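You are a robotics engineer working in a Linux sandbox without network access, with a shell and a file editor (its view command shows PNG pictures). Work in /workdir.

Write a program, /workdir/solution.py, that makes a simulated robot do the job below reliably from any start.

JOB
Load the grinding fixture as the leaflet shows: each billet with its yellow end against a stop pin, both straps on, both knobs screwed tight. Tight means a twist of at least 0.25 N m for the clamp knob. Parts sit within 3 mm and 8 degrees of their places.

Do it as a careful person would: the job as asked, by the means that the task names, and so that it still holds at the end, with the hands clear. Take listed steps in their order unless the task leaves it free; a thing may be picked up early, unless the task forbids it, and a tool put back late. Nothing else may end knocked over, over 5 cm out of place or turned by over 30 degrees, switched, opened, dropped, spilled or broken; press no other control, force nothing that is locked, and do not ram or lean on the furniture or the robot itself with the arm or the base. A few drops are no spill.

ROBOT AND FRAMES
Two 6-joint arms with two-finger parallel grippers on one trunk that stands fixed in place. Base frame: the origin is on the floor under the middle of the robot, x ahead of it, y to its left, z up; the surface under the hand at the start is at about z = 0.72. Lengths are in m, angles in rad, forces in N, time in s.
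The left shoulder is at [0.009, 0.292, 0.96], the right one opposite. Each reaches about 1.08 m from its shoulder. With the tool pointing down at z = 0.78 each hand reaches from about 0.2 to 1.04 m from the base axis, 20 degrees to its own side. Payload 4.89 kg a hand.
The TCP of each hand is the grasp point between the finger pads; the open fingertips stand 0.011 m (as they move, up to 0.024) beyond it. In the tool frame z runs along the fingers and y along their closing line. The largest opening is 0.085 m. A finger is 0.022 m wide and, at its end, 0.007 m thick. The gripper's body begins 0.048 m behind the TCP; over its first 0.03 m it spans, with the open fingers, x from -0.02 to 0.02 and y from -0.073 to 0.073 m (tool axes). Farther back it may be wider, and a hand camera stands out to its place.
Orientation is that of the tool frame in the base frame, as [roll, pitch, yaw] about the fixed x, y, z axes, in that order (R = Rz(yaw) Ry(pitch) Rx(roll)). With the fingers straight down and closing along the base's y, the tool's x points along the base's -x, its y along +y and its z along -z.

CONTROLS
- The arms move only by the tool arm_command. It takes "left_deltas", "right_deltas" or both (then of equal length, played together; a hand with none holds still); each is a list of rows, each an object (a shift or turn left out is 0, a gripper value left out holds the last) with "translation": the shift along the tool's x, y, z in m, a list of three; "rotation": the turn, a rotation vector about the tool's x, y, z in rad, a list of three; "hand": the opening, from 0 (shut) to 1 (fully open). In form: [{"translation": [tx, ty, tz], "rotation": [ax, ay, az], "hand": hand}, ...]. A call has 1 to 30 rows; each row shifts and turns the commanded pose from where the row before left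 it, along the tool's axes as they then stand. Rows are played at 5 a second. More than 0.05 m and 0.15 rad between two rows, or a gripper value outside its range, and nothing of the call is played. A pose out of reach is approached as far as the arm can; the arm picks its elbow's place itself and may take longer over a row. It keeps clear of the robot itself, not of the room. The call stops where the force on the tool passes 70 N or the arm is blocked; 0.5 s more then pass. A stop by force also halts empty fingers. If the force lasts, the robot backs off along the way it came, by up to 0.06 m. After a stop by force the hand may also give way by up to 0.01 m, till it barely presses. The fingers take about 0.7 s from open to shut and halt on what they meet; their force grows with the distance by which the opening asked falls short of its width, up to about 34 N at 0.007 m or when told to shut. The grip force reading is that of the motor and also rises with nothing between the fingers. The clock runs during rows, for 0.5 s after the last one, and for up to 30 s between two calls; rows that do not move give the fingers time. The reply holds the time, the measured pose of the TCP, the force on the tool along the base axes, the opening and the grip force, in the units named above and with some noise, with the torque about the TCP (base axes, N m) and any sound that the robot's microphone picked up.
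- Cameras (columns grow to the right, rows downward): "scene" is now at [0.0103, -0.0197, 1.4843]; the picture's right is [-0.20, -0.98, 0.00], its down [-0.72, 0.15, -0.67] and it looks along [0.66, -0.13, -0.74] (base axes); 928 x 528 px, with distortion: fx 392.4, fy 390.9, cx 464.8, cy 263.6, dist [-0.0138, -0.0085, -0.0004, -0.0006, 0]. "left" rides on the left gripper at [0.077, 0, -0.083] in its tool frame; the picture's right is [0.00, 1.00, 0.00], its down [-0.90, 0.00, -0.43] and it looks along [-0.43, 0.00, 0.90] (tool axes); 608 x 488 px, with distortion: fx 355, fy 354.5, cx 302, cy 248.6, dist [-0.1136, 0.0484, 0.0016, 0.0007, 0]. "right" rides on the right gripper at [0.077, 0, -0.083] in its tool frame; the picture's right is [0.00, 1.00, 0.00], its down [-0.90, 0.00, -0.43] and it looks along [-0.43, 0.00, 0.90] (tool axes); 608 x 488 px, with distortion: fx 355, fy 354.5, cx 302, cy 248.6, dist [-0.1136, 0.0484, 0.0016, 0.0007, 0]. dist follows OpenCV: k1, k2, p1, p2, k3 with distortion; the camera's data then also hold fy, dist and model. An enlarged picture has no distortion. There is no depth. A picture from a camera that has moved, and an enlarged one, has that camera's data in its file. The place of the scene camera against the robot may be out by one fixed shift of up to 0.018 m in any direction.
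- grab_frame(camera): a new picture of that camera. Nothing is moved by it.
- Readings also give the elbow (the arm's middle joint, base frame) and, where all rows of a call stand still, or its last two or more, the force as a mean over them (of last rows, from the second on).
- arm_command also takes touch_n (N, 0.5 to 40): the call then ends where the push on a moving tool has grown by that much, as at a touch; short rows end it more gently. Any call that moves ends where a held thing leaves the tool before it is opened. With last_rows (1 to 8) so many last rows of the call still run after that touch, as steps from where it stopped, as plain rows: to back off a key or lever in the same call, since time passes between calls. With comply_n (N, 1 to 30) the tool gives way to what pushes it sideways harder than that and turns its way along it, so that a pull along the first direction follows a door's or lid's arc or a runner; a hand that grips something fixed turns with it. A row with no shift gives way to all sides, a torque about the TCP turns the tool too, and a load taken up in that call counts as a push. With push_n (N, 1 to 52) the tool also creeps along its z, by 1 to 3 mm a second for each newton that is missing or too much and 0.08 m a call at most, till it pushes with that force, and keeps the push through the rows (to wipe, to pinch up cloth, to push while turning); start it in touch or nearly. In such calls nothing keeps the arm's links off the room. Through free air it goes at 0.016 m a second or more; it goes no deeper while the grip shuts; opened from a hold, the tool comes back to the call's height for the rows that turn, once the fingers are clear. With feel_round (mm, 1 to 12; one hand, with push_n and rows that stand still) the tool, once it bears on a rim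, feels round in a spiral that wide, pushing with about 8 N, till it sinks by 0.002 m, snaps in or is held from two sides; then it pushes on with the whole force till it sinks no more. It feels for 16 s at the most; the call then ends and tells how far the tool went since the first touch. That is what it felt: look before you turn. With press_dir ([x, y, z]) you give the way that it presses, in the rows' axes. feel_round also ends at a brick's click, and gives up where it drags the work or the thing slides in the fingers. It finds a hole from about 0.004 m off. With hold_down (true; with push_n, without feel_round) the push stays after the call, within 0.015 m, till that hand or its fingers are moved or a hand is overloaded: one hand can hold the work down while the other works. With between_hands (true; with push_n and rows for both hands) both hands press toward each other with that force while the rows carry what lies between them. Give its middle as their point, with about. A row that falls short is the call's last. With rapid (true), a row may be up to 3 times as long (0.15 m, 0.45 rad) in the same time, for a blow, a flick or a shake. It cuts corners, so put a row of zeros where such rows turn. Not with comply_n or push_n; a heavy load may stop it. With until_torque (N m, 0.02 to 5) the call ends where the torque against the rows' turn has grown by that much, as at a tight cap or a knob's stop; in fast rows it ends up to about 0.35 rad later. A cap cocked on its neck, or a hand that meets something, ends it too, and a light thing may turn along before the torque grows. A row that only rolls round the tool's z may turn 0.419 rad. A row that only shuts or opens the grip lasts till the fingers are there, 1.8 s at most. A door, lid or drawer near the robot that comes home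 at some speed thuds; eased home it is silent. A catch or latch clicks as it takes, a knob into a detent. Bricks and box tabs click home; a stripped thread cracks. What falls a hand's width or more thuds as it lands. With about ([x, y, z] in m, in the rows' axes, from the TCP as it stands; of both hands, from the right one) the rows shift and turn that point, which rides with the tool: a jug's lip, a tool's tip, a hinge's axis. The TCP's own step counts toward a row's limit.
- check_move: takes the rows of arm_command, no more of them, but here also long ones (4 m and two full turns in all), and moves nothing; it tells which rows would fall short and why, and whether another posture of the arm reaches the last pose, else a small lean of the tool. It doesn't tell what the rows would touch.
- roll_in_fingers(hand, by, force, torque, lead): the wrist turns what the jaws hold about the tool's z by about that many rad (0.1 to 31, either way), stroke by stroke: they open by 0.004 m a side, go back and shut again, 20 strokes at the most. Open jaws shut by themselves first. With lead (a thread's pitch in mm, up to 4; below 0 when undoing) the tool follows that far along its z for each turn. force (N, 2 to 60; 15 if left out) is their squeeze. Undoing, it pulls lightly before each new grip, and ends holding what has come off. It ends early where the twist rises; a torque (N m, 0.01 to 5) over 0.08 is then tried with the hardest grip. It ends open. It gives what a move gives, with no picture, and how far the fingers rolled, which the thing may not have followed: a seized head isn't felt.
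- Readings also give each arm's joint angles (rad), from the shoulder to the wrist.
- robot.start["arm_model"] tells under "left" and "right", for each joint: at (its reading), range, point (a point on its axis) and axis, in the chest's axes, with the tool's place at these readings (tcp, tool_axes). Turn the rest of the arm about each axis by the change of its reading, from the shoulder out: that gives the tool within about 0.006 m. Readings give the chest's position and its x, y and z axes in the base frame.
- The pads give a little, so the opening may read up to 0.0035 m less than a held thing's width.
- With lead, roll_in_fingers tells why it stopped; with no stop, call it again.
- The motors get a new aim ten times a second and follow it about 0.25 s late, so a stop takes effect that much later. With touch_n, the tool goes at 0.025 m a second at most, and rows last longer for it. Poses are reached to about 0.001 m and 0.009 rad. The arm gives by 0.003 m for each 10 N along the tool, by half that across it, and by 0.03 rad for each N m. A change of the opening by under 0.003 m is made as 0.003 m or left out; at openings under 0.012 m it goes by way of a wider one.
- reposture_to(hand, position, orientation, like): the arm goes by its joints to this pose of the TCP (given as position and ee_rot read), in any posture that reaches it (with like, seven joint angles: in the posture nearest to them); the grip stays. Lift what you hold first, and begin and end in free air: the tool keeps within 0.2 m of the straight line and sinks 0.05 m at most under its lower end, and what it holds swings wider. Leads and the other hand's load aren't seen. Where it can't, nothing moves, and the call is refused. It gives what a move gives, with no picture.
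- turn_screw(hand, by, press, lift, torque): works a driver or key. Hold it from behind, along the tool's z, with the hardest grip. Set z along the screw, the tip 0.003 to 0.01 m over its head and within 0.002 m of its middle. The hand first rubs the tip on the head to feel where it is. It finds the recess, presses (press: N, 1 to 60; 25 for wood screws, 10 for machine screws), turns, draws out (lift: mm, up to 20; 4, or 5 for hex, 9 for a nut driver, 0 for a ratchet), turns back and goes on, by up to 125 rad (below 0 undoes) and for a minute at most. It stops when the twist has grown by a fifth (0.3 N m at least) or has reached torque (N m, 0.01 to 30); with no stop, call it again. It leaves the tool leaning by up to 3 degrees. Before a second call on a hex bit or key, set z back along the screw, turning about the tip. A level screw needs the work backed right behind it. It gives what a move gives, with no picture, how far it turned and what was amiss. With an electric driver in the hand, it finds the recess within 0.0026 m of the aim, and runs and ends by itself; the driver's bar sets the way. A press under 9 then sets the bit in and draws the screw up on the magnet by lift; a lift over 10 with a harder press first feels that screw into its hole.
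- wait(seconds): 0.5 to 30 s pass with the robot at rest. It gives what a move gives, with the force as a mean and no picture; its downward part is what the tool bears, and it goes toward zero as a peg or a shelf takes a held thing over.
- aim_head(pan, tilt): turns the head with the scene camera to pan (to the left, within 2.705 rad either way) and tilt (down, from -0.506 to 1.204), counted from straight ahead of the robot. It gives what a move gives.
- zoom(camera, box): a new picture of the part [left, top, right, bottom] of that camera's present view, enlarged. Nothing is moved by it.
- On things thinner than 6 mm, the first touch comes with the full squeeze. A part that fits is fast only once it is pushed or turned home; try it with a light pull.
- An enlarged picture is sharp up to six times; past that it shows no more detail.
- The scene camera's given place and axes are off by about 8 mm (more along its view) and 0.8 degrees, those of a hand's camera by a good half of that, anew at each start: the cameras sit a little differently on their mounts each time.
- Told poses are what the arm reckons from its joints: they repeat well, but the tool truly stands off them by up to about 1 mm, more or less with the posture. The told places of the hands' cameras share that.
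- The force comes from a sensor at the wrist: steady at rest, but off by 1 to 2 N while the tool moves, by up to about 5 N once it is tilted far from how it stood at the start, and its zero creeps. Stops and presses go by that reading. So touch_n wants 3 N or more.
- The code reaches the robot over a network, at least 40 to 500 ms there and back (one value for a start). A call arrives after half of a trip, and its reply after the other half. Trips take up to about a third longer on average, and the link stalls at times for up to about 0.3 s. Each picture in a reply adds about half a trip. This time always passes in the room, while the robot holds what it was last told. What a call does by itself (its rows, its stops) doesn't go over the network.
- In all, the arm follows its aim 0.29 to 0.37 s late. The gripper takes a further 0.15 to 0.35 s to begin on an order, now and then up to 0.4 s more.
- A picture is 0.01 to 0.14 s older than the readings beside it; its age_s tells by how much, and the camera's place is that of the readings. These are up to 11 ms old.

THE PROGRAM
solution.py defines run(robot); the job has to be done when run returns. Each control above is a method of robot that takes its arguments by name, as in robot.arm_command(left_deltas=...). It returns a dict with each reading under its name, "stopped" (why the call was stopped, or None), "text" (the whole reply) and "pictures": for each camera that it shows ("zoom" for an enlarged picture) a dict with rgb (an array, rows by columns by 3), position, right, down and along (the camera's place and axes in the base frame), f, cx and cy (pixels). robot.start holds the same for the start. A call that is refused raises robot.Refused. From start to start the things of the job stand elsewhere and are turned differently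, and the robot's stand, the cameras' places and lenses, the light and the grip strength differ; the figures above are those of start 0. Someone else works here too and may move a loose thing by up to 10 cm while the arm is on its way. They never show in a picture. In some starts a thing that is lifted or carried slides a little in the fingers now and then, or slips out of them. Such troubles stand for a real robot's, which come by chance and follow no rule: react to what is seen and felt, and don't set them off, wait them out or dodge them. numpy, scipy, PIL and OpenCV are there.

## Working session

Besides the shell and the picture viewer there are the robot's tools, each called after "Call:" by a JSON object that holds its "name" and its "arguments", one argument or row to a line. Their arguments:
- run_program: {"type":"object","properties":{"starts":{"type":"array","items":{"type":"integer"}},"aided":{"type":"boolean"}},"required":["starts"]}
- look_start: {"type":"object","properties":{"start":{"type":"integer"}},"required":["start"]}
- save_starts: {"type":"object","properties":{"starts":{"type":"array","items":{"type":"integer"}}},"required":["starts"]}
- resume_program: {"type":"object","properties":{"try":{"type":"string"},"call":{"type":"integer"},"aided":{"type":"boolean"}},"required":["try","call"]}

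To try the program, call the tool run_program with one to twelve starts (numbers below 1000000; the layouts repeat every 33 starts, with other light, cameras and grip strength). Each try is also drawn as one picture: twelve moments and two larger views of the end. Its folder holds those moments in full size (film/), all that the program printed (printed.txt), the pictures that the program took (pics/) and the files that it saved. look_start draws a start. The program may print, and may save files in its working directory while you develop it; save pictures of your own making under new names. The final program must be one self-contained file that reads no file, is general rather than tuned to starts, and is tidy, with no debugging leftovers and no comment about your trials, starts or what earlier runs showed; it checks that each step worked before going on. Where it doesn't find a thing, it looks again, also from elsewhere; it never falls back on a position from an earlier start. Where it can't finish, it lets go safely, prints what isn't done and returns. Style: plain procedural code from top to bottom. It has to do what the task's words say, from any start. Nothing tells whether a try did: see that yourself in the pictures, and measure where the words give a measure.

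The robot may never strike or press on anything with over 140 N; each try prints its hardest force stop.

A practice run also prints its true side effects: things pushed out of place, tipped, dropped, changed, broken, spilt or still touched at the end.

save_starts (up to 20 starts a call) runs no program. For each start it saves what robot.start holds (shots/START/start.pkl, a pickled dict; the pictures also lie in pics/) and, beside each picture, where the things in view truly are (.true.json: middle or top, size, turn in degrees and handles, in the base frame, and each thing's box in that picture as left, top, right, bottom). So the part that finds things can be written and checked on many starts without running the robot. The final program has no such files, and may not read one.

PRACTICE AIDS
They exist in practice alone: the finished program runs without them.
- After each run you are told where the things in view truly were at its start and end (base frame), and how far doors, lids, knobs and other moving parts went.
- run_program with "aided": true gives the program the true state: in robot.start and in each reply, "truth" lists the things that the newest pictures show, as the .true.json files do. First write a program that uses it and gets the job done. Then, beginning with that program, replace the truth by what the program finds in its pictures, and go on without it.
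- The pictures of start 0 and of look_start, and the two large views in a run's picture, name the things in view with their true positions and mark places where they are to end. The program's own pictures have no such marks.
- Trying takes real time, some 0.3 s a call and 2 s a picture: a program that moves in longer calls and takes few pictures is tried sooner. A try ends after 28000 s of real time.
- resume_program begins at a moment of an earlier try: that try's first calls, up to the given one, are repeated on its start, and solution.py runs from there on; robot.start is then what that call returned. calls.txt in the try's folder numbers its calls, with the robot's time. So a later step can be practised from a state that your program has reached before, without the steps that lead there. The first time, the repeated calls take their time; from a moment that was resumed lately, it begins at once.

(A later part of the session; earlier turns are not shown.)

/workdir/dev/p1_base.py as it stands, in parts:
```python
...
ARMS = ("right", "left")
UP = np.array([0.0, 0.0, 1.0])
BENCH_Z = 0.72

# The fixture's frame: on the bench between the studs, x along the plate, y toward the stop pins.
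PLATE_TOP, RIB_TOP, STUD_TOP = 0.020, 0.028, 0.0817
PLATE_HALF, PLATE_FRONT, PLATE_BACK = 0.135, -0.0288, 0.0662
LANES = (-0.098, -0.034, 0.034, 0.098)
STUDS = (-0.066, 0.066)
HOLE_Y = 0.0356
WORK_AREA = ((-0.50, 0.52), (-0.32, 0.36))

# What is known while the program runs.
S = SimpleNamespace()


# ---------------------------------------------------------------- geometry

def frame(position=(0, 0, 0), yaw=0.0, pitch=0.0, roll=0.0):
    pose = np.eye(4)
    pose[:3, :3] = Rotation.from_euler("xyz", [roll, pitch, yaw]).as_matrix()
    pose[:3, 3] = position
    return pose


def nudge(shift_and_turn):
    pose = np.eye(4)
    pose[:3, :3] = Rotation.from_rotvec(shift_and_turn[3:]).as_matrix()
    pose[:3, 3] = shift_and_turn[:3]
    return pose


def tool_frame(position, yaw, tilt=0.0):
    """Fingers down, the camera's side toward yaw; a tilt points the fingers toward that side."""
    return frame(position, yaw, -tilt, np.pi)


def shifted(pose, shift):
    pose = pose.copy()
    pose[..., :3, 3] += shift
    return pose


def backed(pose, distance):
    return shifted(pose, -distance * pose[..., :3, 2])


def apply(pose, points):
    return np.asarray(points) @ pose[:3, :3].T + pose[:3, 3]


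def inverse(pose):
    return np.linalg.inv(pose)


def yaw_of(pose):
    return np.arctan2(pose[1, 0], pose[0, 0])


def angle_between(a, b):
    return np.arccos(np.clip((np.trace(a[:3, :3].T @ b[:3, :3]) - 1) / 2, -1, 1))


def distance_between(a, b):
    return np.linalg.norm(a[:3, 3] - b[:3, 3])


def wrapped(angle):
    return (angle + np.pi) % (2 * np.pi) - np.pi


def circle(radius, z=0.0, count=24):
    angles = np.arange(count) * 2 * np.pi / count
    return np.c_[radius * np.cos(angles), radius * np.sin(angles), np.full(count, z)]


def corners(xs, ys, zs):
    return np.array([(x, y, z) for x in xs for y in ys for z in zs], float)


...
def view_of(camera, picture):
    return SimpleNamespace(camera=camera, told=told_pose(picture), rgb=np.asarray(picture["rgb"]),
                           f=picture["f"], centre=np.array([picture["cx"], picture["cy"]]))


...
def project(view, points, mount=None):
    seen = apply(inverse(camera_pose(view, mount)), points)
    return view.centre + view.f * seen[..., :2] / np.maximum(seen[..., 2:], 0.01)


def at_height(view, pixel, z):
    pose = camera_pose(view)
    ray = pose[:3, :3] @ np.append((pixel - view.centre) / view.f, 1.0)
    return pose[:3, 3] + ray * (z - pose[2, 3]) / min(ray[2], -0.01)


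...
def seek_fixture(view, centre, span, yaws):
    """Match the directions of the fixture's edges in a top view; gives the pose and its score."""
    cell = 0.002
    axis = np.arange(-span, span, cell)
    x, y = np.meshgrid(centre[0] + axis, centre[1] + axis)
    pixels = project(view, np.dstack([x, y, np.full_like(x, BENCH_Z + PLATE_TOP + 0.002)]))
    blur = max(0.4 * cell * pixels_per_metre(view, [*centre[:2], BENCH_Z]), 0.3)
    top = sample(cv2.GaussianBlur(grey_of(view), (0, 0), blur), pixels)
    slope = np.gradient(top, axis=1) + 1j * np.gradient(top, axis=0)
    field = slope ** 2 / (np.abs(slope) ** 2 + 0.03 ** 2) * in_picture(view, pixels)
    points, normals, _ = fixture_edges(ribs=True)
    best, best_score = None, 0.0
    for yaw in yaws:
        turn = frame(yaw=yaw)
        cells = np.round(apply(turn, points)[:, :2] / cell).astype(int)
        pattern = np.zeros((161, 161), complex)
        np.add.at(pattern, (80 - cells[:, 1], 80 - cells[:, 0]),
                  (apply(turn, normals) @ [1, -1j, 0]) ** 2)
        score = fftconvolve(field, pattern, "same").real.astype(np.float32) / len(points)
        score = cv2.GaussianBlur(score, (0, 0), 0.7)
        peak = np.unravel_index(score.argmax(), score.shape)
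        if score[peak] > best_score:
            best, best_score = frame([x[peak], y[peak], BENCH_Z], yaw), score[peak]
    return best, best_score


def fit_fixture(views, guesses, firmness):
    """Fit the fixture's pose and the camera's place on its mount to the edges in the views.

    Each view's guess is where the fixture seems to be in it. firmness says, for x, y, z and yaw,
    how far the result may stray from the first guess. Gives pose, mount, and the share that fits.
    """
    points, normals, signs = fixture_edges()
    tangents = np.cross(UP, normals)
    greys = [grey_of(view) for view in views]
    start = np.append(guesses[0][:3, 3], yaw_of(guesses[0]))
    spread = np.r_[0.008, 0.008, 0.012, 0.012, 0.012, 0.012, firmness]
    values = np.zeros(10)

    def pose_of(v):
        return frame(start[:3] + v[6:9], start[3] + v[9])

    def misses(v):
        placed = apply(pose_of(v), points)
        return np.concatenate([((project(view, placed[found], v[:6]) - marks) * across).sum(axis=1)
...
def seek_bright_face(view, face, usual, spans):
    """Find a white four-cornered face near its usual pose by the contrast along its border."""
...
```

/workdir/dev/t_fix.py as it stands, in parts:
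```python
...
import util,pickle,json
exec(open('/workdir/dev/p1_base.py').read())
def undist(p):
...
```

View /tmp/a.png

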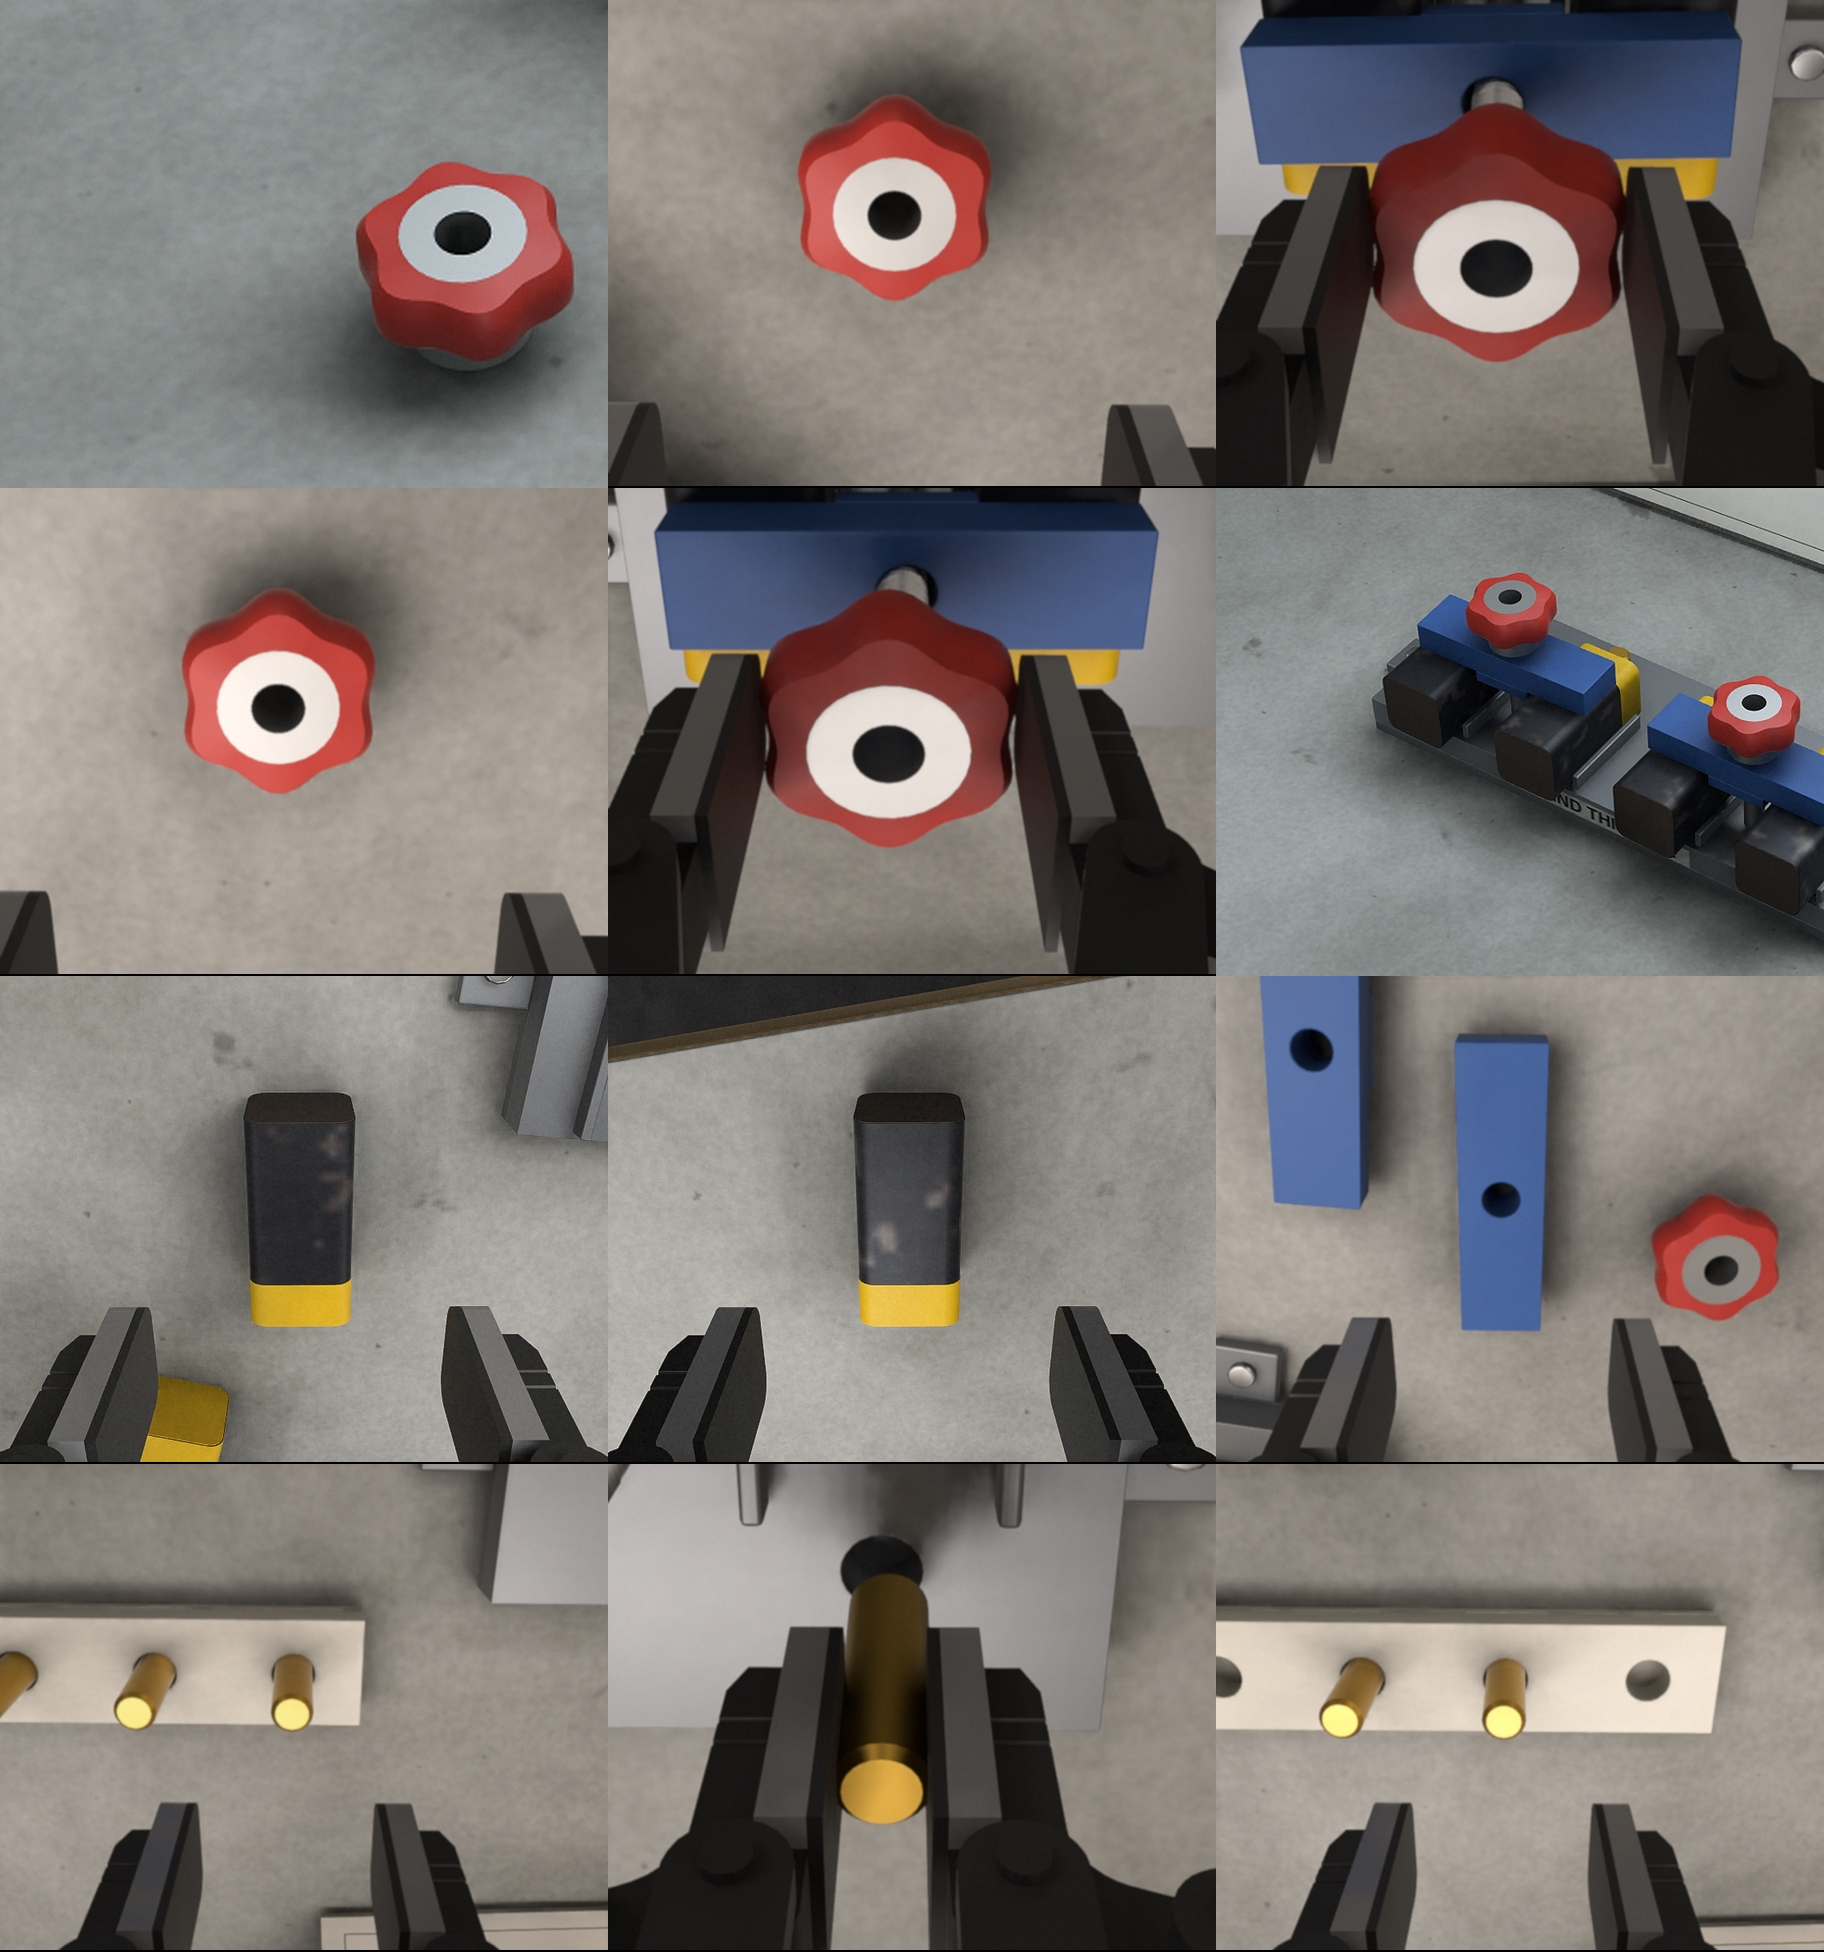

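```bash
cd /workdir/dev; cat > p3_arms.py <<'E'


# ---------------------------------------------------------------- reach and room

def arm_state(arm, poses):
    """For tool poses: the stretch of the arm, the roll of its last joint, and its wrist joints."""
    side = 1 if arm == "left" else -1
    shoulder = np.array([0.06, side * 0.42, 0.96])
    across, along = poses[..., :3, 0], poses[..., :3, 2]
    sixth = poses[..., :3, 3] - 0.242 * along
    out = (sixth - shoulder) @ [1, 1j, 0]
    heading = np.angle(out) + side * np.arcsin(np.minimum(0.134 / np.abs(out), 1))
    hinge = np.stack([-np.sin(heading), np.cos(heading), np.zeros_like(heading)], axis=-1)
    link = np.cross(along, hinge)
    link /= np.linalg.norm(link, axis=-1, keepdims=True)
    fifth = sixth - 0.1 * link
    fourth = fifth + side * 0.127 * hinge
    roll = np.arctan2((np.cross(across, link) * along).sum(axis=-1), -(link * across).sum(axis=-1))
    return SimpleNamespace(stretch=np.linalg.norm(fourth - shoulder, axis=-1), roll=roll,
                           wrist=np.stack([sixth, fifth, fourth], axis=-2))


def within_reach(arm, poses):
    state = arm_state(arm, poses)
    return (state.stretch < 0.808) & (state.stretch > 0.3) & (np.abs(state.roll) < 2.88)


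def fingertip(opening):
    """How far the fingers end beyond the TCP."""
    return np.interp(opening, [0.012, 0.034, 0.051, 0.068, 0.085],
                     [0.0249, 0.0237, 0.0213, 0.0175, 0.0115])


def hand_points(opening):
    """Points on the outside of fingers, gripper and camera, in the tool's frame."""
    half, tip = opening / 2, fingertip(opening)
    finger = np.vstack([
        corners([-0.011, 0, 0.011], [half, half + 0.007], tip - np.array([0, 0.012, 0.025, 0.037])),
        corners([-0.0075, 0.0075], [half + 0.0135], tip - np.array([0.006, 0.018, 0.03])),
        corners([-0.0135, 0, 0.0135], [half + 0.016, half + 0.03], [tip - 0.042, tip - 0.055]),
        corners([-0.02, 0, 0.02], [0.006, 0.02, 0.035, half + 0.03], [-0.048, -0.078])])
    return np.vstack([finger, finger * [1, -1, 1],
                      *[circle(0.04, z, 12) for z in (-0.08, -0.12, -0.16, -0.2)],
                      corners([0.067, 0.093], [-0.013, 0, 0.013], [-0.084, -0.11]),
                      corners([-0.054], [-0.02, 0, 0.02], [-0.08, -0.12])])


def room_at(poses, points, boxes):
    """For each pose, the least distance from the points, which ride with it, to the boxes."""
    placed = points @ poses[:, :3, :3].transpose(0, 2, 1) + poses[:, None, :3, 3]
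    return distance_to(placed, boxes).min(axis=1)


def hand_room(arm, poses, opening, boxes):
    wrist = distance_to(arm_state(arm, poses).wrist, boxes).min(axis=1) - 0.075
    return np.minimum(room_at(poses, hand_points(opening), boxes), wrist)


# ---------------------------------------------------------------- moving

def tool_pose(arm):
    roll, pitch, yaw = S.reply[arm + "_ee_rot"]
    return frame(S.reply[arm + "_position"], yaw, pitch, roll)


def width_of(arm):
    return S.reply[arm + "_width"]


def note(arm, reply, aim=None):
    """Keep a reply's readings, and the commanded pose where the tool has really got to it."""
    S.reply, S.aim[arm] = reply, aim
    here = tool_pose(arm)
    if aim is None or distance_between(aim, here) > 0.0012 or angle_between(aim, here) > 0.012:
        S.aim[arm] = here
    return reply["stopped"]


def path_between(arm, start, goal, step=0.04):
    """Poses along a straight line; the tool turns the way round that the last joint allows."""
    turn = wrapped(yaw_of(goal) - yaw_of(start))
    roll = arm_state(arm, goal).roll - arm_state(arm, start).roll
    turn -= 2 * np.pi * np.round((turn + roll) / (2 * np.pi))
    lean = Rotation.from_matrix((inverse(start) @ frame(yaw=-turn) @ goal)[:3, :3]).as_rotvec()
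    count = int(max(distance_between(start, goal) / step,
                    (abs(turn) + np.linalg.norm(lean)) / 0.14)) + 1
    path = []
    for share in np.arange(1, count + 1) / count:
        path.append(frame(yaw=turn * share) @ start @ nudge(np.r_[0, 0, 0, lean * share]))
        path[-1][:3, 3] = start[:3, 3] + share * (goal[:3, 3] - start[:3, 3])
    return path


def follow(arm, path, opening=None, **options):
    """Move the tool through the poses; gives the reason for a stop, or None."""
    rows = []
    for before, pose in zip([S.aim[arm]] + path, path):
        step = inverse(before) @ pose
        rows.append({"translation": step[:3, 3].tolist(),
                     "rotation": Rotation.from_matrix(step[:3, :3]).as_rotvec().tolist()})
    if opening is not None:
        rows[0]["hand"] = opening / FULL_OPENING
    for first in range(0, len(rows), 30):
        reply = S.robot.arm_command(**{arm + "_deltas": rows[first:first + 30]}, **options)
        if reply["stopped"]:
            break
    return note(arm, reply, None if reply["stopped"] or "push_n" in options else path[-1])


def go(arm, *goals, step=0.04, opening=None):
    """Move through free air, in straight lines from goal to goal."""
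    path = [pose for start, goal in zip((S.aim[arm],) + goals, goals)
            for pose in path_between(arm, start, goal, step)]
    stopped = follow(arm, path, opening)
    if stopped or distance_between(tool_pose(arm), goals[-1]) > 0.012:
        raise Trouble(f"the {arm} hand didn't get where it should ({stopped})")


def go_gently(arm, goal, touch=5.0, **options):
    """Move slowly, up to a touch; tells how far short of the goal the tool has stayed."""
    follow(arm, path_between(arm, S.aim[arm], goal, 0.004), touch_n=touch, **options)
    return distance_between(tool_pose(arm), goal)


def set_fingers(arm, opening):
    rows = [{"hand": opening / FULL_OPENING}]
    note(arm, S.robot.arm_command(**{arm + "_deltas": rows}), S.aim[arm])
    return width_of(arm)


def raised(pose, height):
    return shifted(pose, UP * max(height - pose[2, 3], 0))


def route(arm, goal, opening, boxes, load=None, room=0.012):
    """The lowest way up, across and down to the goal that keeps clear of the boxes."""
    start = S.aim[arm]
    for height in np.arange(min(start[2, 3], goal[2, 3]), 1.1, 0.01):
        ends = raised(start, height), raised(goal, height)
        path = np.array([ends[0]] + path_between(arm, *ends, 0.01))
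        clear = hand_room(arm, path, opening, boxes).min()
        if load is not None:
            clear = min(clear, room_at(path, load, boxes).min())
        if clear > room:
            break
    return ends[0], ends[1], goal


def travel(arm, goal, opening):
    """Take an empty hand to a pose over the bench."""
    boxes = solids(S.parts)
    go(arm, *route(arm, goal, max(opening, width_of(arm)), boxes, room=0.03), opening=opening)


def park(arm):
    """Take an empty hand up and aside, out of the head camera's view of the bench."""
    goal = tool_frame(PARKING[arm], np.pi)
    if distance_between(S.aim[arm], goal) > 0.01:
        if S.fixture is None:
            go(arm, raised(S.aim[arm], goal[2, 3]), goal)
        else:
            travel(arm, goal, width_of(arm))


# ---------------------------------------------------------------- looking

def look(camera, box=None):
    height, width = S.robot.start["pictures"][camera]["rgb"].shape[:2]
    box = np.clip((0, 0, width, height) if box is None else box, 0, [width, height] * 2)
    reply = S.robot.zoom(camera=camera, box=[int(edge) for edge in box])
    return view_of(camera, reply["pictures"]["zoom"])


def look_at(points):
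    """An enlarged picture, by the head camera, of the region that holds the points."""
    pixels = project(S.overview, points)
    return look("scene", np.r_[pixels.min(axis=0) - 8, pixels.max(axis=0) + 8])


def viewpoints(arm, point, distance, count):
    """Poses, as unlike as can be, from which the hand's camera looks at the point."""
    found = []
    for tilt in (0.0, -0.3, 0.3):
        for yaw in np.arange(0, 2 * np.pi, np.pi / 12):
            pose = tool_frame((0, 0, 0), yaw, tilt)
            found.append(shifted(pose, point - apply(pose, CAMERA_AT + distance * CAMERA_ALONG)))
    found = np.array(found)
    found = found[within_reach(arm, found) & (np.abs(arm_state(arm, found).roll) < 1.9)
                  & (hand_room(arm, found, FULL_OPENING, solids(S.parts)) > 0.04)]
    chosen = sorted(found, key=lambda pose: abs(arm_state(arm, pose).roll) - 9 * pose[2, 3])[:1]
    while 0 < len(chosen) < count:
        chosen.append(max(found, key=lambda pose: min(angle_between(pose, c) for c in chosen)))
    return sorted(chosen, key=lambda pose: arm_state(arm, pose).roll)


def find_fixture():
    """Find the fixture, the leaflet and the pin rack with the head camera."""
    for pan, tilt in ((0.0, 0.85), (0.4, 0.8), (-0.4, 0.8)):
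        S.reply = S.robot.aim_head(pan=pan, tilt=tilt)
        S.overview = look("scene")
        middle = at_height(S.overview, S.overview.centre, BENCH_Z)
        view = look_at(middle + corners([-0.2, 0.4], [-0.45, 0.45], [0]))
        guess = seek_fixture(view, middle + (0.08, 0, 0), 0.5, np.radians(np.arange(-177, -1, 3)))
        closer = look_at(apply(guess, FIXTURE_BOUNDS))
        pose, mount, share = fit_fixture([closer], [guess], [0.03, 0.03, 0.0005, 0.1])
        if share > 0.55:
            S.fixture, S.mount["scene"] = pose, mount
            return closer
    raise Trouble("the fixture wasn't found")


def find_neighbours():
    view = look_at(apply(S.fixture, corners([-0.4, 0.4], [0.0, 0.4], [0, 0.27])))
    S.leaflet = seek_bright_face(view, LEAFLET_FACE, S.fixture @ frame([0, 0.19, 0]),
                                 (0.16, 0.1, 0.3))
    S.rack = seek_bright_face(view, RACK_FACE, S.fixture @ frame([0.26, 0.08, 0]),
                              (0.06, 0.06, 0.0))


def calibrate(arm):
    """Measure the hand camera's place on its mount, and the fixture as this arm reckons it."""
    centre = apply(S.fixture, [0, 0.02, PLATE_TOP])
    for distance in (0.27, 0.32, 0.36):
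        views, guesses = [], []
        for pose in viewpoints(arm, centre, distance, 5):
            travel(arm, pose, FULL_OPENING)
            views.append(look(arm))
            guesses.append(seek_fixture(views[-1], centre, 0.2,
                                        yaw_of(S.fixture) + np.arange(-3, 4) * 0.02))
        if views:
            pose, mount, share = fit_fixture(views, guesses, [0.03, 0.03, 0.0005, 0.1])
            if share > 0.45:
                S.fixture_for[arm], S.mount[arm] = pose, mount
                return
    raise Trouble(f"the {arm} camera didn't make out the fixture")


def set_up():
    for arm in ARMS:
        park(arm)
    view = find_fixture()
    seeming = S.fixture
    find_neighbours()
    for arm in ARMS:
        calibrate(arm)
        park(arm)
    S.fixture = S.fixture_for["right"]
    _, S.mount["scene"], _ = fit_fixture([view], [seeming], [1e-5] * 4, S.fixture)
    find_neighbours()
E
python - <<'E'
import re
s=open('/workdir/dev/p1_base.py').read()
s=s.replace('''WORK_AREA = ((-0.50, 0.52), (-0.32, 0.36))
''','''WORK_AREA = ((-0.50, 0.52), (-0.32, 0.36))
FIXTURE_BOUNDS = np.array([(x, y, z) for x in (-0.16, 0.16) for y in (-0.05, 0.07) for z in (0, 0.1)])
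LEAFLET_FACE = np.array([(-0.21, 0, 0), (0.21, 0, 0), (0.21, 0.138, 0.265), (-0.21, 0.138, 0.265)])
RACK_TOP = 0.016
RACK_FACE = np.array([(-0.088, -0.016, RACK_TOP), (0.088, -0.016, RACK_TOP),
                      (0.088, 0.016, RACK_TOP), (-0.088, 0.016, RACK_TOP)])
''')
s=s.replace('''BENCH_Z = 0.72
''','''BENCH_Z = 0.72
FULL_OPENING = 0.085
PARKING = {"right": (0.35, -0.45, 1.05), "left": (0.40, 0.50, 1.05)}
CAMERA_AT, CAMERA_ALONG = np.array([0.077, 0, -0.083]), np.array([-0.43, 0, 0.90])
''')
s=s.replace('''S = SimpleNamespace()
''','''S = SimpleNamespace()


class Trouble(Exception):
    """A step didn't work; the text says which."""
''')
s=s.replace('gives the pose and its score."""','gives the likeliest pose."""').replace('return best, best_score','return best').replace('best, best_score = None, 0.0','best, best_score = None, -np.inf')
s=s.replace('def fit_fixture(views, guesses, firmness):','def fit_fixture(views, guesses, firmness, expected=None):')
s=s.replace('''how far the result may stray from the first guess. Gives pose, mount, and the share that fits.''','''how far it may be from the expected pose, or else from the first guess. Gives the pose, the
    mount, and the share of the edges that fit.''')
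s=s.replace('''    start = np.append(guesses[0][:3, 3], yaw_of(guesses[0]))
''','''    expected = guesses[0] if expected is None else expected
    start = np.append(expected[:3, 3], yaw_of(expected))
''')
open('/workdir/dev/p1_base.py','w').write(s)
E
cat > p2a_solids.py <<'E'


# ---------------------------------------------------------------- solid things

def box(pose, xs, ys, zs):
    """A box as the transform into its own frame and its half sizes."""
    limits = np.array([xs, ys, zs], float)
    return inverse(pose @ frame(limits.mean(axis=1))), np.abs(limits[:, 1] - limits[:, 0]) / 2


def distance_to(points, boxes):
    """The distance from each point to the nearest box; negative inside one."""
    least = np.full(points.shape[:-1], np.inf)
    for into, half in boxes:
        beyond = np.abs(apply(into, points)) - half
        distance = np.linalg.norm(np.maximum(beyond, 0), axis=-1)
        least = np.minimum(least, distance + np.minimum(beyond.max(axis=-1), 0))
    return least


def solids(parts):
    """Boxes for the bench, the wall, what stands fixed on the bench, and the given parts."""
    slope = np.arctan2(LEAFLET_FACE[2, 2], LEAFLET_FACE[2, 1])
    boxes = [box(S.fixture, (-2, 2), (-2, 2), (-0.1, 0)),
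             box(S.fixture, (-2, 2), (0.45, 0.6), (0, 2)),
             box(S.fixture, (-PLATE_HALF, PLATE_HALF), (PLATE_FRONT, PLATE_BACK), (0, PLATE_TOP)),
             box(S.fixture, (-0.155, 0.155), (0.004, 0.034), (0, 0.01)),
             box(S.rack, (-0.088, 0.088), (-0.016, 0.016), (0, RACK_TOP)),
             box(S.leaflet @ frame(roll=slope), (-0.21, 0.21), (0, 0.3), (-0.08, 0))]
    boxes += [box(S.fixture, (x - 0.005, x + 0.005), (-0.005, 0.005), (0, STUD_TOP)) for x in STUDS]
    boxes += [box(S.fixture, (x + side * 0.0175, x + side * 0.0205), (-0.027, 0.0235), (0, RIB_TOP))
              for x in LANES for side in (-1, 1)]
    for part in parts:
        boxes += [box(part.pose @ frame(yaw=yaw), *limits) for yaw, *limits in part.kind.boxes]
    return boxes
E
cat > x_collect.py <<'E'


import pickle,time
def run(robot):
    t0=time.time()
    S.robot,S.reply,S.fixture,S.parts,S.fixture_for=robot,robot.start,None,[],{}
    S.aim={arm:tool_pose(arm) for arm in ARMS}
    S.mount={c:np.zeros(6) for c in ARMS+("scene",)}
    log=[]; zoom=robot.zoom
    class R:
        def __getattr__(s,n): return getattr(robot,n)
        def zoom(s,**k):
            r=zoom(**k); log.append((k,view_of(k['camera'],r['pictures']['zoom']),r.get('truth'),{a:(tool_pose(a),width_of(a)) for a in ARMS})); return r
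    S.robot=R()
    ff=fit_fixture
    def fit(*a):
        r=ff(*a); print('fit',a[0][0].camera,len(a[0]),r[0][:3,3].round(4),round(yaw_of(r[0]),4),r[1].round(4),round(r[2],2)); return r
    globals()['fit_fixture']=fit
    try:
        set_up()
        print('set up',S.reply['time_s'],time.time()-t0)
        n=len(log)
        for xs in ((-0.5,0.0),(0.0,0.5)): look_at(apply(S.fixture,corners(xs,WORK_AREA[1],[0])))
        look_at(apply(S.fixture,corners(WORK_AREA[0],WORK_AREA[1],[0])))
        things=log[-1][2]
        for arm in ARMS:
            for t in things:
                c=np.array(t['centre']); p=apply(inverse(S.fixture),c)
                if (p[0]<0)!=(arm=='left'): continue
                cand=[tool_frame(c+UP*0.02,np.radians(t['yaw'])+k*np.pi+(np.pi/2 if 'billet' in t['name'] else 0),tl) for tl in (0,-0.35,0.6) for k in (0,1)]
                cand=[backed(g,0.07) for g in cand]
                cand=[g for g in cand if within_reach(arm,g) and hand_room(arm,g[None],0.056,solids([]))[0]>0.02]
                if cand:
                    go(arm,raised(S.aim[arm],0.86),raised(cand[0],0.86),cand[0],opening=0.056) if S.aim[arm][2,3]<1.0 else travel(arm,cand[0],0.056)
                    look(arm)
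            park(arm)
    except Trouble as e: print('trouble',e)
    pickle.dump((log,{k:v for k,v in vars(S).items() if k not in('robot','reply')}),open('log.pkl','wb'))
    print('end',S.reply['time_s'],time.time()-t0)
E
cat p1_base.py p2a_solids.py p3_arms.py x_collect.py > ../solution.py; python -c "exec(open('/workdir/solution.py').read())"
```

```text
(no output)
```

Call:
{"name": "run_program", "arguments": {
  "starts": [1,2,6,9,15,19],
  "aided": true
}}

```text
start 1: the program crashed; ended at 27 s after 18 calls; force stops 0; side effects: none; picture: runs/010_start1/film.png
truly, at the start (base frame, m): stop pin middle [0.664, -0.146, 0.745], turned -135.0 degrees; short billet middle [0.939, 0.342, 0.736], turned -135.0 degrees; stop pin middle [0.633, -0.177, 0.745], turned -135.0 degrees; short billet middle [0.85, 0.329, 0.736], turned 124.0 degrees; stop pin middle [0.602, -0.209, 0.745], turned -135.0 degrees; short billet middle [1.007, 0.285, 0.736], turned 56.0 degrees; stop pin middle [0.571, -0.24, 0.745], turned -135.0 degrees; short billet middle [0.962, 0.208, 0.736], turned -116.0 degrees; clamp strap middle [0.502, 0.055, 0.73], turned -163.0 degrees; clamp strap middle [0.484, -0.102, 0.73], turned 32.0 degrees; clamp knob middle [0.558, 0.131, 0.733], turned 80.0 degrees; clamp knob middle [0.408, -0.071, 0.733], turned -109.0 degrees
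truly, at the end (base frame, m): stop pin middle [0.664, -0.146, 0.745], turned -135.0 degrees; short billet middle [0.939, 0.342, 0.736], turned -135.0 degrees; stop pin middle [0.633, -0.177, 0.745], turned -135.0 degrees; short billet middle [0.85, 0.329, 0.736], turned 124.0 degrees; stop pin middle [0.602, -0.209, 0.745], turned -135.0 degrees; short billet middle [1.007, 0.285, 0.736], turned 56.0 degrees; stop pin middle [0.571, -0.24, 0.745], turned -135.0 degrees; short billet middle [0.962, 0.208, 0.736], turned -116.0 degrees; clamp strap middle [0.502, 0.055, 0.73], turned -163.0 degrees; clamp strap middle [0.484, -0.102, 0.73], turned 32.0 degrees; clamp knob middle [0.558, 0.131, 0.733], turned 80.0 degrees; clamp knob middle [0.408, -0.071, 0.733], turned -109.0 degrees; leaflet middle [0.982, -0.016, 0.853], turned -137.0 degrees
fit scene 1 [0.7241 0.0512 0.72  ] -2.365 [-0.0002 -0.0001 -0.0121  0.0025  0.0014 -0.0025] 0.84
fit right 5 [0.7357 0.0544 0.7191] -2.3542 [ 0.0001 -0.0012 -0.0041 -0.0024  0.0016  0.0001] 0.85
Traceback (most recent call last):
  File "solution.py", line 581, in run
    set_up()
    ~~~~~~^^
  File "solution.py", line 558, in set_up
    park(arm)
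    ~~~~^^^^^
  File "solution.py", line 474, in park
    travel(arm, goal, width_of(arm))
    ~~~~~~^^^^^^^^^^^^^^^^^^^^^^^^^^
  File "solution.py", line 464, in travel
    go(arm, *route(arm, goal, max(opening, width_of(arm)), boxes, room=0.03), opening=opening)
    ~~^^^^^^^^^^^^^^^^^^^^^^^^^^^^^^^^^^^^^^^^^^^^^^^^^^^^^^^^^^^^^^^^^^^^^^^^^^^^^^^^^^^^^^^^
  File "solution.py", line 426, in go
    stopped = follow(arm, path, opening)
  File "solution.py", line 416, in follow
    reply = S.robot.arm_command(**{arm + "_deltas": rows[first:first + 30]}, **options)
Refused: 1.0035294117647058 is not a number from 0 to 1

start 2: the program crashed; ended at 30 s after 18 calls; force stops 0; side effects: none; picture: runs/010_start2/film.png
truly, at the start (base frame, m): stop pin middle [0.735, -0.217, 0.745], turned -135.0 degrees; short billet middle [0.825, 0.248, 0.736], turned -14.0 degrees; stop pin middle [0.704, -0.248, 0.745], turned -135.0 degrees; short billet middle [0.787, 0.154, 0.736], turned -128.0 degrees; stop pin middle [0.672, -0.279, 0.745], turned -135.0 degrees; short billet middle [1.01, 0.201, 0.736], turned 52.0 degrees; stop pin middle [0.649, -0.41, 0.741], turned -118.0 degrees; short billet middle [1.043, 0.025, 0.736], turned -168.0 degrees; clamp strap middle [0.586, -0.095, 0.73], turned 101.0 degrees; clamp strap middle [0.624, -0.24, 0.73], turned -128.0 degrees; clamp knob middle [0.642, 0.044, 0.733], turned 89.0 degrees; clamp knob middle [0.531, -0.185, 0.733], turned 76.0 degrees
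truly, at the end (base frame, m): stop pin middle [0.735, -0.217, 0.745], turned -135.0 degrees; short billet middle [0.825, 0.248, 0.736], turned -14.0 degrees; stop pin middle [0.704, -0.248, 0.745], turned -135.0 degrees; short billet middle [0.787, 0.154, 0.736], turned -128.0 degrees; stop pin middle [0.672, -0.279, 0.745], turned -135.0 degrees; short billet middle [1.01, 0.201, 0.736], turned 52.0 degrees; stop pin middle [0.649, -0.41, 0.741], turned -118.0 degrees; short billet middle [1.043, 0.025, 0.736], turned -168.0 degrees; clamp strap middle [0.586, -0.095, 0.73], turned 101.0 degrees; clamp strap middle [0.624, -0.24, 0.73], turned -128.0 degrees; clamp knob middle [0.642, 0.044, 0.733], turned 89.0 degrees; clamp knob middle [0.531, -0.185, 0.733], turned 76.0 degrees; leaflet middle [1.014, -0.261, 0.853], turned -134.0 degrees
fit scene 1 [ 0.8087 -0.0304  0.72  ] -2.3468 [-0.      0.0001  0.0108 -0.0147  0.0017 -0.01  ] 0.86
fit right 5 [ 0.8075 -0.0161  0.7188] -2.3557 [ 0.0051  0.0006  0.0069  0.      0.0022 -0.0113] 0.79
Traceback (most recent call last):
  File "solution.py", line 581, in run
    set_up()
    ~~~~~~^^
  File "solution.py", line 558, in set_up
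    park(arm)
    ~~~~^^^^^
  File "solution.py", line 474, in park
    travel(arm, goal, width_of(arm))
    ~~~~~~^^^^^^^^^^^^^^^^^^^^^^^^^^
  File "solution.py", line 464, in travel
    go(arm, *route(arm, goal, max(opening, width_of(arm)), boxes, room=0.03), opening=opening)
    ~~^^^^^^^^^^^^^^^^^^^^^^^^^^^^^^^^^^^^^^^^^^^^^^^^^^^^^^^^^^^^^^^^^^^^^^^^^^^^^^^^^^^^^^^^
  File "solution.py", line 426, in go
    stopped = follow(arm, path, opening)
  File "solution.py", line 416, in follow
    reply = S.robot.arm_command(**{arm + "_deltas": rows[first:first + 30]}, **options)
Refused: 1.0011764705882351 is not a number from 0 to 1

start 6: the program ran to its end; ended at 107 s after 57 calls; force stops 0; side effects: none; picture: runs/010_start6/film.png
truly, at the start (base frame, m): stop pin middle [0.817, -0.181, 0.726], turned 11.0 degrees; short billet middle [0.95, 0.323, 0.736], turned -128.0 degrees; stop pin middle [0.674, -0.242, 0.741], turned 99.0 degrees; short billet middle [0.812, 0.146, 0.736], turned -134.0 degrees; stop pin middle [0.673, -0.279, 0.745], turned -135.0 degrees; short billet middle [1.047, 0.252, 0.736], turned 73.0 degrees; stop pin middle [0.724, -0.347, 0.741], turned -59.0 degrees; short billet middle [1.041, 0.129, 0.736], turned -127.0 degrees; clamp strap middle [0.627, -0.026, 0.73], turned -125.0 degrees; clamp strap middle [0.596, -0.197, 0.73], turned -162.0 degrees; clamp knob middle [0.565, 0.011, 0.733], turned -41.0 degrees; clamp knob middle [0.468, -0.169, 0.733], turned -56.0 degrees
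truly, at the end (base frame, m): stop pin middle [0.817, -0.181, 0.726], turned 11.0 degrees; short billet middle [0.95, 0.323, 0.736], turned -128.0 degrees; stop pin middle [0.674, -0.242, 0.741], turned 99.0 degrees; short billet middle [0.812, 0.146, 0.736], turned -134.0 degrees; stop pin middle [0.673, -0.279, 0.745], turned -135.0 degrees; short billet middle [1.047, 0.252, 0.736], turned 73.0 degrees; stop pin middle [0.724, -0.347, 0.741], turned -59.0 degrees; short billet middle [1.041, 0.129, 0.736], turned -127.0 degrees; clamp strap middle [0.627, -0.026, 0.73], turned -125.0 degrees; clamp strap middle [0.596, -0.197, 0.73], turned -162.0 degrees; clamp knob middle [0.565, 0.011, 0.733], turned -41.0 degrees; clamp knob middle [0.468, -0.169, 0.733], turned -56.0 degrees; jaw sensor middle [1.186, 0.384, 0.75], turned -135.0 degrees; finger nut middle [1.105, 0.458, 0.727], turned -135.0 degrees; jaw slider middle [1.292, 0.348, 0.748], turned -137.0 degrees; finger nut middle [1.155, 0.507, 0.727], turned -135.0 degrees
fit scene 1 [ 0.8133 -0.0225  0.72  ] -2.3588 [-0.     -0.0002 -0.0093  0.0106 -0.0019  0.0096] 0.87
fit right 5 [ 0.8074 -0.0159  0.7192] -2.3596 [-0.0019  0.0008 -0.006  -0.0066  0.0011 -0.0021] 0.86
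fit left 5 [ 0.8073 -0.0139  0.7202] -2.3509 [ 0.0006  0.004   0.0003 -0.003   0.0024 -0.0129] 0.88
fit scene 1 [ 0.8074 -0.0159  0.7192] -2.3596 [-0.007   0.0045 -0.0127  0.0103 -0.0016  0.0103] 0.87
set up 56.6 79.71490216255188
trouble the left hand didn't get where it should (None)
end 107.4 147.12593626976013

start 9: the program crashed; ended at 29 s after 18 calls; force stops 0; side effects: none; picture: runs/010_start9/film.png
truly, at the start (base frame, m): stop pin middle [0.873, -0.084, 0.745], turned -90.0 degrees; short billet middle [0.688, 0.474, 0.736], turned -74.0 degrees; stop pin middle [0.873, -0.128, 0.745], turned -90.0 degrees; short billet middle [0.639, 0.211, 0.736], turned -125.0 degrees; stop pin middle [0.873, -0.172, 0.745], turned -90.0 degrees; short billet middle [0.81, 0.424, 0.736], turned 93.0 degrees; stop pin middle [0.873, -0.216, 0.745], turned -90.0 degrees; short billet middle [0.912, 0.264, 0.736], turned 154.0 degrees; clamp strap middle [0.712, -0.017, 0.73], turned -71.0 degrees; clamp strap middle [0.748, -0.175, 0.73], turned -89.0 degrees; clamp knob middle [0.627, -0.055, 0.733], turned 30.0 degrees; clamp knob middle [0.588, -0.145, 0.733], turned -60.0 degrees
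truly, at the end (base frame, m): stop pin middle [0.873, -0.084, 0.745], turned -90.0 degrees; short billet middle [0.688, 0.474, 0.736], turned -74.0 degrees; stop pin middle [0.873, -0.128, 0.745], turned -90.0 degrees; short billet middle [0.639, 0.211, 0.736], turned -125.0 degrees; stop pin middle [0.873, -0.172, 0.745], turned -90.0 degrees; short billet middle [0.81, 0.424, 0.736], turned 93.0 degrees; stop pin middle [0.873, -0.216, 0.745], turned -90.0 degrees; short billet middle [0.912, 0.264, 0.736], turned 154.0 degrees; clamp strap middle [0.712, -0.017, 0.73], turned -71.0 degrees; clamp strap middle [0.748, -0.175, 0.73], turned -89.0 degrees; clamp knob middle [0.627, -0.055, 0.733], turned 30.0 degrees; clamp knob middle [0.588, -0.145, 0.733], turned -60.0 degrees; leaflet middle [1.071, 0.158, 0.853], turned -89.0 degrees; finger nut middle [0.658, 0.655, 0.727], turned -90.0 degrees
fit scene 1 [0.7737 0.1055 0.72  ] -1.5743 [ 0.0002 -0.0009 -0.0113 -0.0138 -0.0021  0.0046] 0.9
fit right 5 [0.7823 0.109  0.7201] -1.5706 [-0.0038 -0.0017 -0.0021 -0.0011  0.0037 -0.0022] 0.84
Traceback (most recent call last):
  File "solution.py", line 581, in run
    set_up()
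    ~~~~~~^^
  File "solution.py", line 558, in set_up
    park(arm)
    ~~~~^^^^^
  File "solution.py", line 474, in park
    travel(arm, goal, width_of(arm))
    ~~~~~~^^^^^^^^^^^^^^^^^^^^^^^^^^
  File "solution.py", line 464, in travel
    go(arm, *route(arm, goal, max(opening, width_of(arm)), boxes, room=0.03), opening=opening)
    ~~^^^^^^^^^^^^^^^^^^^^^^^^^^^^^^^^^^^^^^^^^^^^^^^^^^^^^^^^^^^^^^^^^^^^^^^^^^^^^^^^^^^^^^^^
  File "solution.py", line 426, in go
    stopped = follow(arm, path, opening)
  File "solution.py", line 416, in follow
    reply = S.robot.arm_command(**{arm + "_deltas": rows[first:first + 30]}, **options)
Refused: 1.0011764705882351 is not a number from 0 to 1

start 15: the program crashed; ended at 29 s after 18 calls; force stops 0; side effects: none; picture: runs/010_start15/film.png
truly, at the start (base frame, m): stop pin middle [0.629, -0.111, 0.745], turned -135.0 degrees; short billet middle [0.888, 0.361, 0.736], turned -115.0 degrees; stop pin middle [0.598, -0.142, 0.745], turned -135.0 degrees; short billet middle [0.847, 0.191, 0.736], turned -137.0 degrees; stop pin middle [0.566, -0.173, 0.745], turned -135.0 degrees; short billet middle [1.035, 0.167, 0.736], turned 24.0 degrees; stop pin middle [0.535, -0.204, 0.745], turned -135.0 degrees; short billet middle [0.939, 0.114, 0.736], turned -141.0 degrees; clamp strap middle [0.492, 0.015, 0.73], turned -114.0 degrees; clamp strap middle [0.483, -0.108, 0.73], turned -140.0 degrees; clamp knob middle [0.513, 0.125, 0.733], turned -167.0 degrees; clamp knob middle [0.378, -0.053, 0.733], turned -101.0 degrees
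truly, at the end (base frame, m): stop pin middle [0.629, -0.111, 0.745], turned -135.0 degrees; short billet middle [0.888, 0.361, 0.736], turned -115.0 degrees; stop pin middle [0.598, -0.142, 0.745], turned -135.0 degrees; short billet middle [0.847, 0.191, 0.736], turned -137.0 degrees; stop pin middle [0.566, -0.173, 0.745], turned -135.0 degrees; short billet middle [1.035, 0.167, 0.736], turned 24.0 degrees; stop pin middle [0.535, -0.204, 0.745], turned -135.0 degrees; short billet middle [0.939, 0.114, 0.736], turned -141.0 degrees; clamp strap middle [0.492, 0.015, 0.73], turned -114.0 degrees; clamp strap middle [0.483, -0.108, 0.73], turned -140.0 degrees; clamp knob middle [0.513, 0.125, 0.733], turned -167.0 degrees; clamp knob middle [0.378, -0.053, 0.733], turned -101.0 degrees; leaflet middle [0.945, -0.104, 0.853], turned -133.0 degrees
fit scene 1 [0.6918 0.0828 0.72  ] -2.3631 [ 0.0002  0.0007  0.0149  0.0113 -0.0018  0.0018] 0.9
fit right 5 [0.7001 0.0907 0.7197] -2.3531 [ 0.0001  0.0009 -0.0011  0.0016  0.0101  0.0068] 0.87
Traceback (most recent call last):
  File "solution.py", line 581, in run
    set_up()
    ~~~~~~^^
  File "solution.py", line 558, in set_up
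    park(arm)
    ~~~~^^^^^
  File "solution.py", line 474, in park
    travel(arm, goal, width_of(arm))
    ~~~~~~^^^^^^^^^^^^^^^^^^^^^^^^^^
  File "solution.py", line 464, in travel
    go(arm, *route(arm, goal, max(opening, width_of(arm)), boxes, room=0.03), opening=opening)
    ~~^^^^^^^^^^^^^^^^^^^^^^^^^^^^^^^^^^^^^^^^^^^^^^^^^^^^^^^^^^^^^^^^^^^^^^^^^^^^^^^^^^^^^^^^
  File "solution.py", line 426, in go
    stopped = follow(arm, path, opening)
  File "solution.py", line 416, in follow
    reply = S.robot.arm_command(**{arm + "_deltas": rows[first:first + 30]}, **options)
Refused: 1.0023529411764704 is not a number from 0 to 1

start 19: the program crashed; ended at 27 s after 18 calls; force stops 0; side effects: none; picture: runs/010_start19/film.png
truly, at the start (base frame, m): stop pin middle [0.77, -0.111, 0.745], turned -135.0 degrees; short billet middle [0.955, 0.437, 0.736], turned -110.0 degrees; stop pin middle [0.739, -0.142, 0.745], turned -135.0 degrees; short billet middle [0.903, 0.333, 0.736], turned -122.0 degrees; stop pin middle [0.708, -0.173, 0.745], turned -135.0 degrees; short billet middle [1.103, 0.251, 0.736], turned 22.0 degrees; stop pin middle [0.622, -0.11, 0.741], turned -28.0 degrees; short billet middle [1.036, 0.077, 0.736], turned -143.0 degrees; clamp strap middle [0.617, -0.028, 0.73], turned -112.0 degrees; clamp strap middle [0.702, -0.094, 0.73], turned -145.0 degrees; clamp knob middle [0.621, 0.125, 0.733], turned 141.0 degrees; clamp knob middle [0.536, 0.026, 0.733], turned 65.0 degrees
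truly, at the end (base frame, m): stop pin middle [0.77, -0.111, 0.745], turned -135.0 degrees; short billet middle [0.955, 0.437, 0.736], turned -110.0 degrees; stop pin middle [0.739, -0.142, 0.745], turned -135.0 degrees; short billet middle [0.903, 0.333, 0.736], turned -122.0 degrees; short billet middle [1.103, 0.251, 0.736], turned 22.0 degrees; short billet middle [1.036, 0.077, 0.736], turned -143.0 degrees; clamp strap middle [0.617, -0.028, 0.73], turned -112.0 degrees; clamp strap middle [0.702, -0.094, 0.73], turned -145.0 degrees; clamp knob middle [0.621, 0.125, 0.733], turned 141.0 degrees; clamp knob middle [0.536, 0.026, 0.733], turned 65.0 degrees; leaflet middle [1.031, -0.204, 0.853], turned -136.0 degrees
fit scene 1 [0.8334 0.1164 0.72  ] -2.3423 [ 0.0001  0.0003 -0.0003  0.0074  0.0013 -0.02  ] 0.9
fit right 5 [0.8423 0.0912 0.72  ] -2.3541 [-0.0007  0.0024  0.0016 -0.0036 -0.0038 -0.0008] 0.84
Traceback (most recent call last):
  File "solution.py", line 581, in run
    set_up()
    ~~~~~~^^
  File "solution.py", line 558, in set_up
    park(arm)
    ~~~~^^^^^
  File "solution.py", line 474, in park
    travel(arm, goal, width_of(arm))
    ~~~~~~^^^^^^^^^^^^^^^^^^^^^^^^^^
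  File "solution.py", line 464, in travel
    go(arm, *route(arm, goal, max(opening, width_of(arm)), boxes, room=0.03), opening=opening)
    ~~^^^^^^^^^^^^^^^^^^^^^^^^^^^^^^^^^^^^^^^^^^^^^^^^^^^^^^^^^^^^^^^^^^^^^^^^^^^^^^^^^^^^^^^^
  File "solution.py", line 426, in go
    stopped = follow(arm, path, opening)
  File "solution.py", line 416, in follow
    reply = S.robot.arm_command(**{arm + "_deltas": rows[first:first + 30]}, **options)
Refused: 1.0023529411764704 is not a number from 0 to 1
```

```bash
cd /workdir; for d in runs/010_*; do echo $d $(ls -l --time-style=+%T $d/pics | awk 'NR==2||NR==8{print $6}') $(ls -l --time-style=+%T $d/film.png $d/printed.txt| awk '{print $6}'); done; tail -5 runs/010_start6/calls.txt | cut -c1-400; ls runs/010_start6
```

```text
runs/010_start1 00:00:00 00:00:00 00:00:00 18:49:17
runs/010_start15 00:00:00 00:00:00 00:00:00 18:48:41
runs/010_start19 00:00:00 00:00:00 00:00:00 18:49:11
runs/010_start2 00:00:00 00:00:00 00:00:00 18:48:43
runs/010_start6 00:00:00 00:00:00 00:00:00 18:50:25
runs/010_start9 00:00:00 00:00:00 00:00:00 18:48:36
53 99.7 s arm_command
54 99.8 s zoom
55 105.5 s arm_command
56 105.6 s zoom
57 107.4 s arm_command
calls.txt
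film
film.png
log.pkl
pics
printed.txt
solution.py
```

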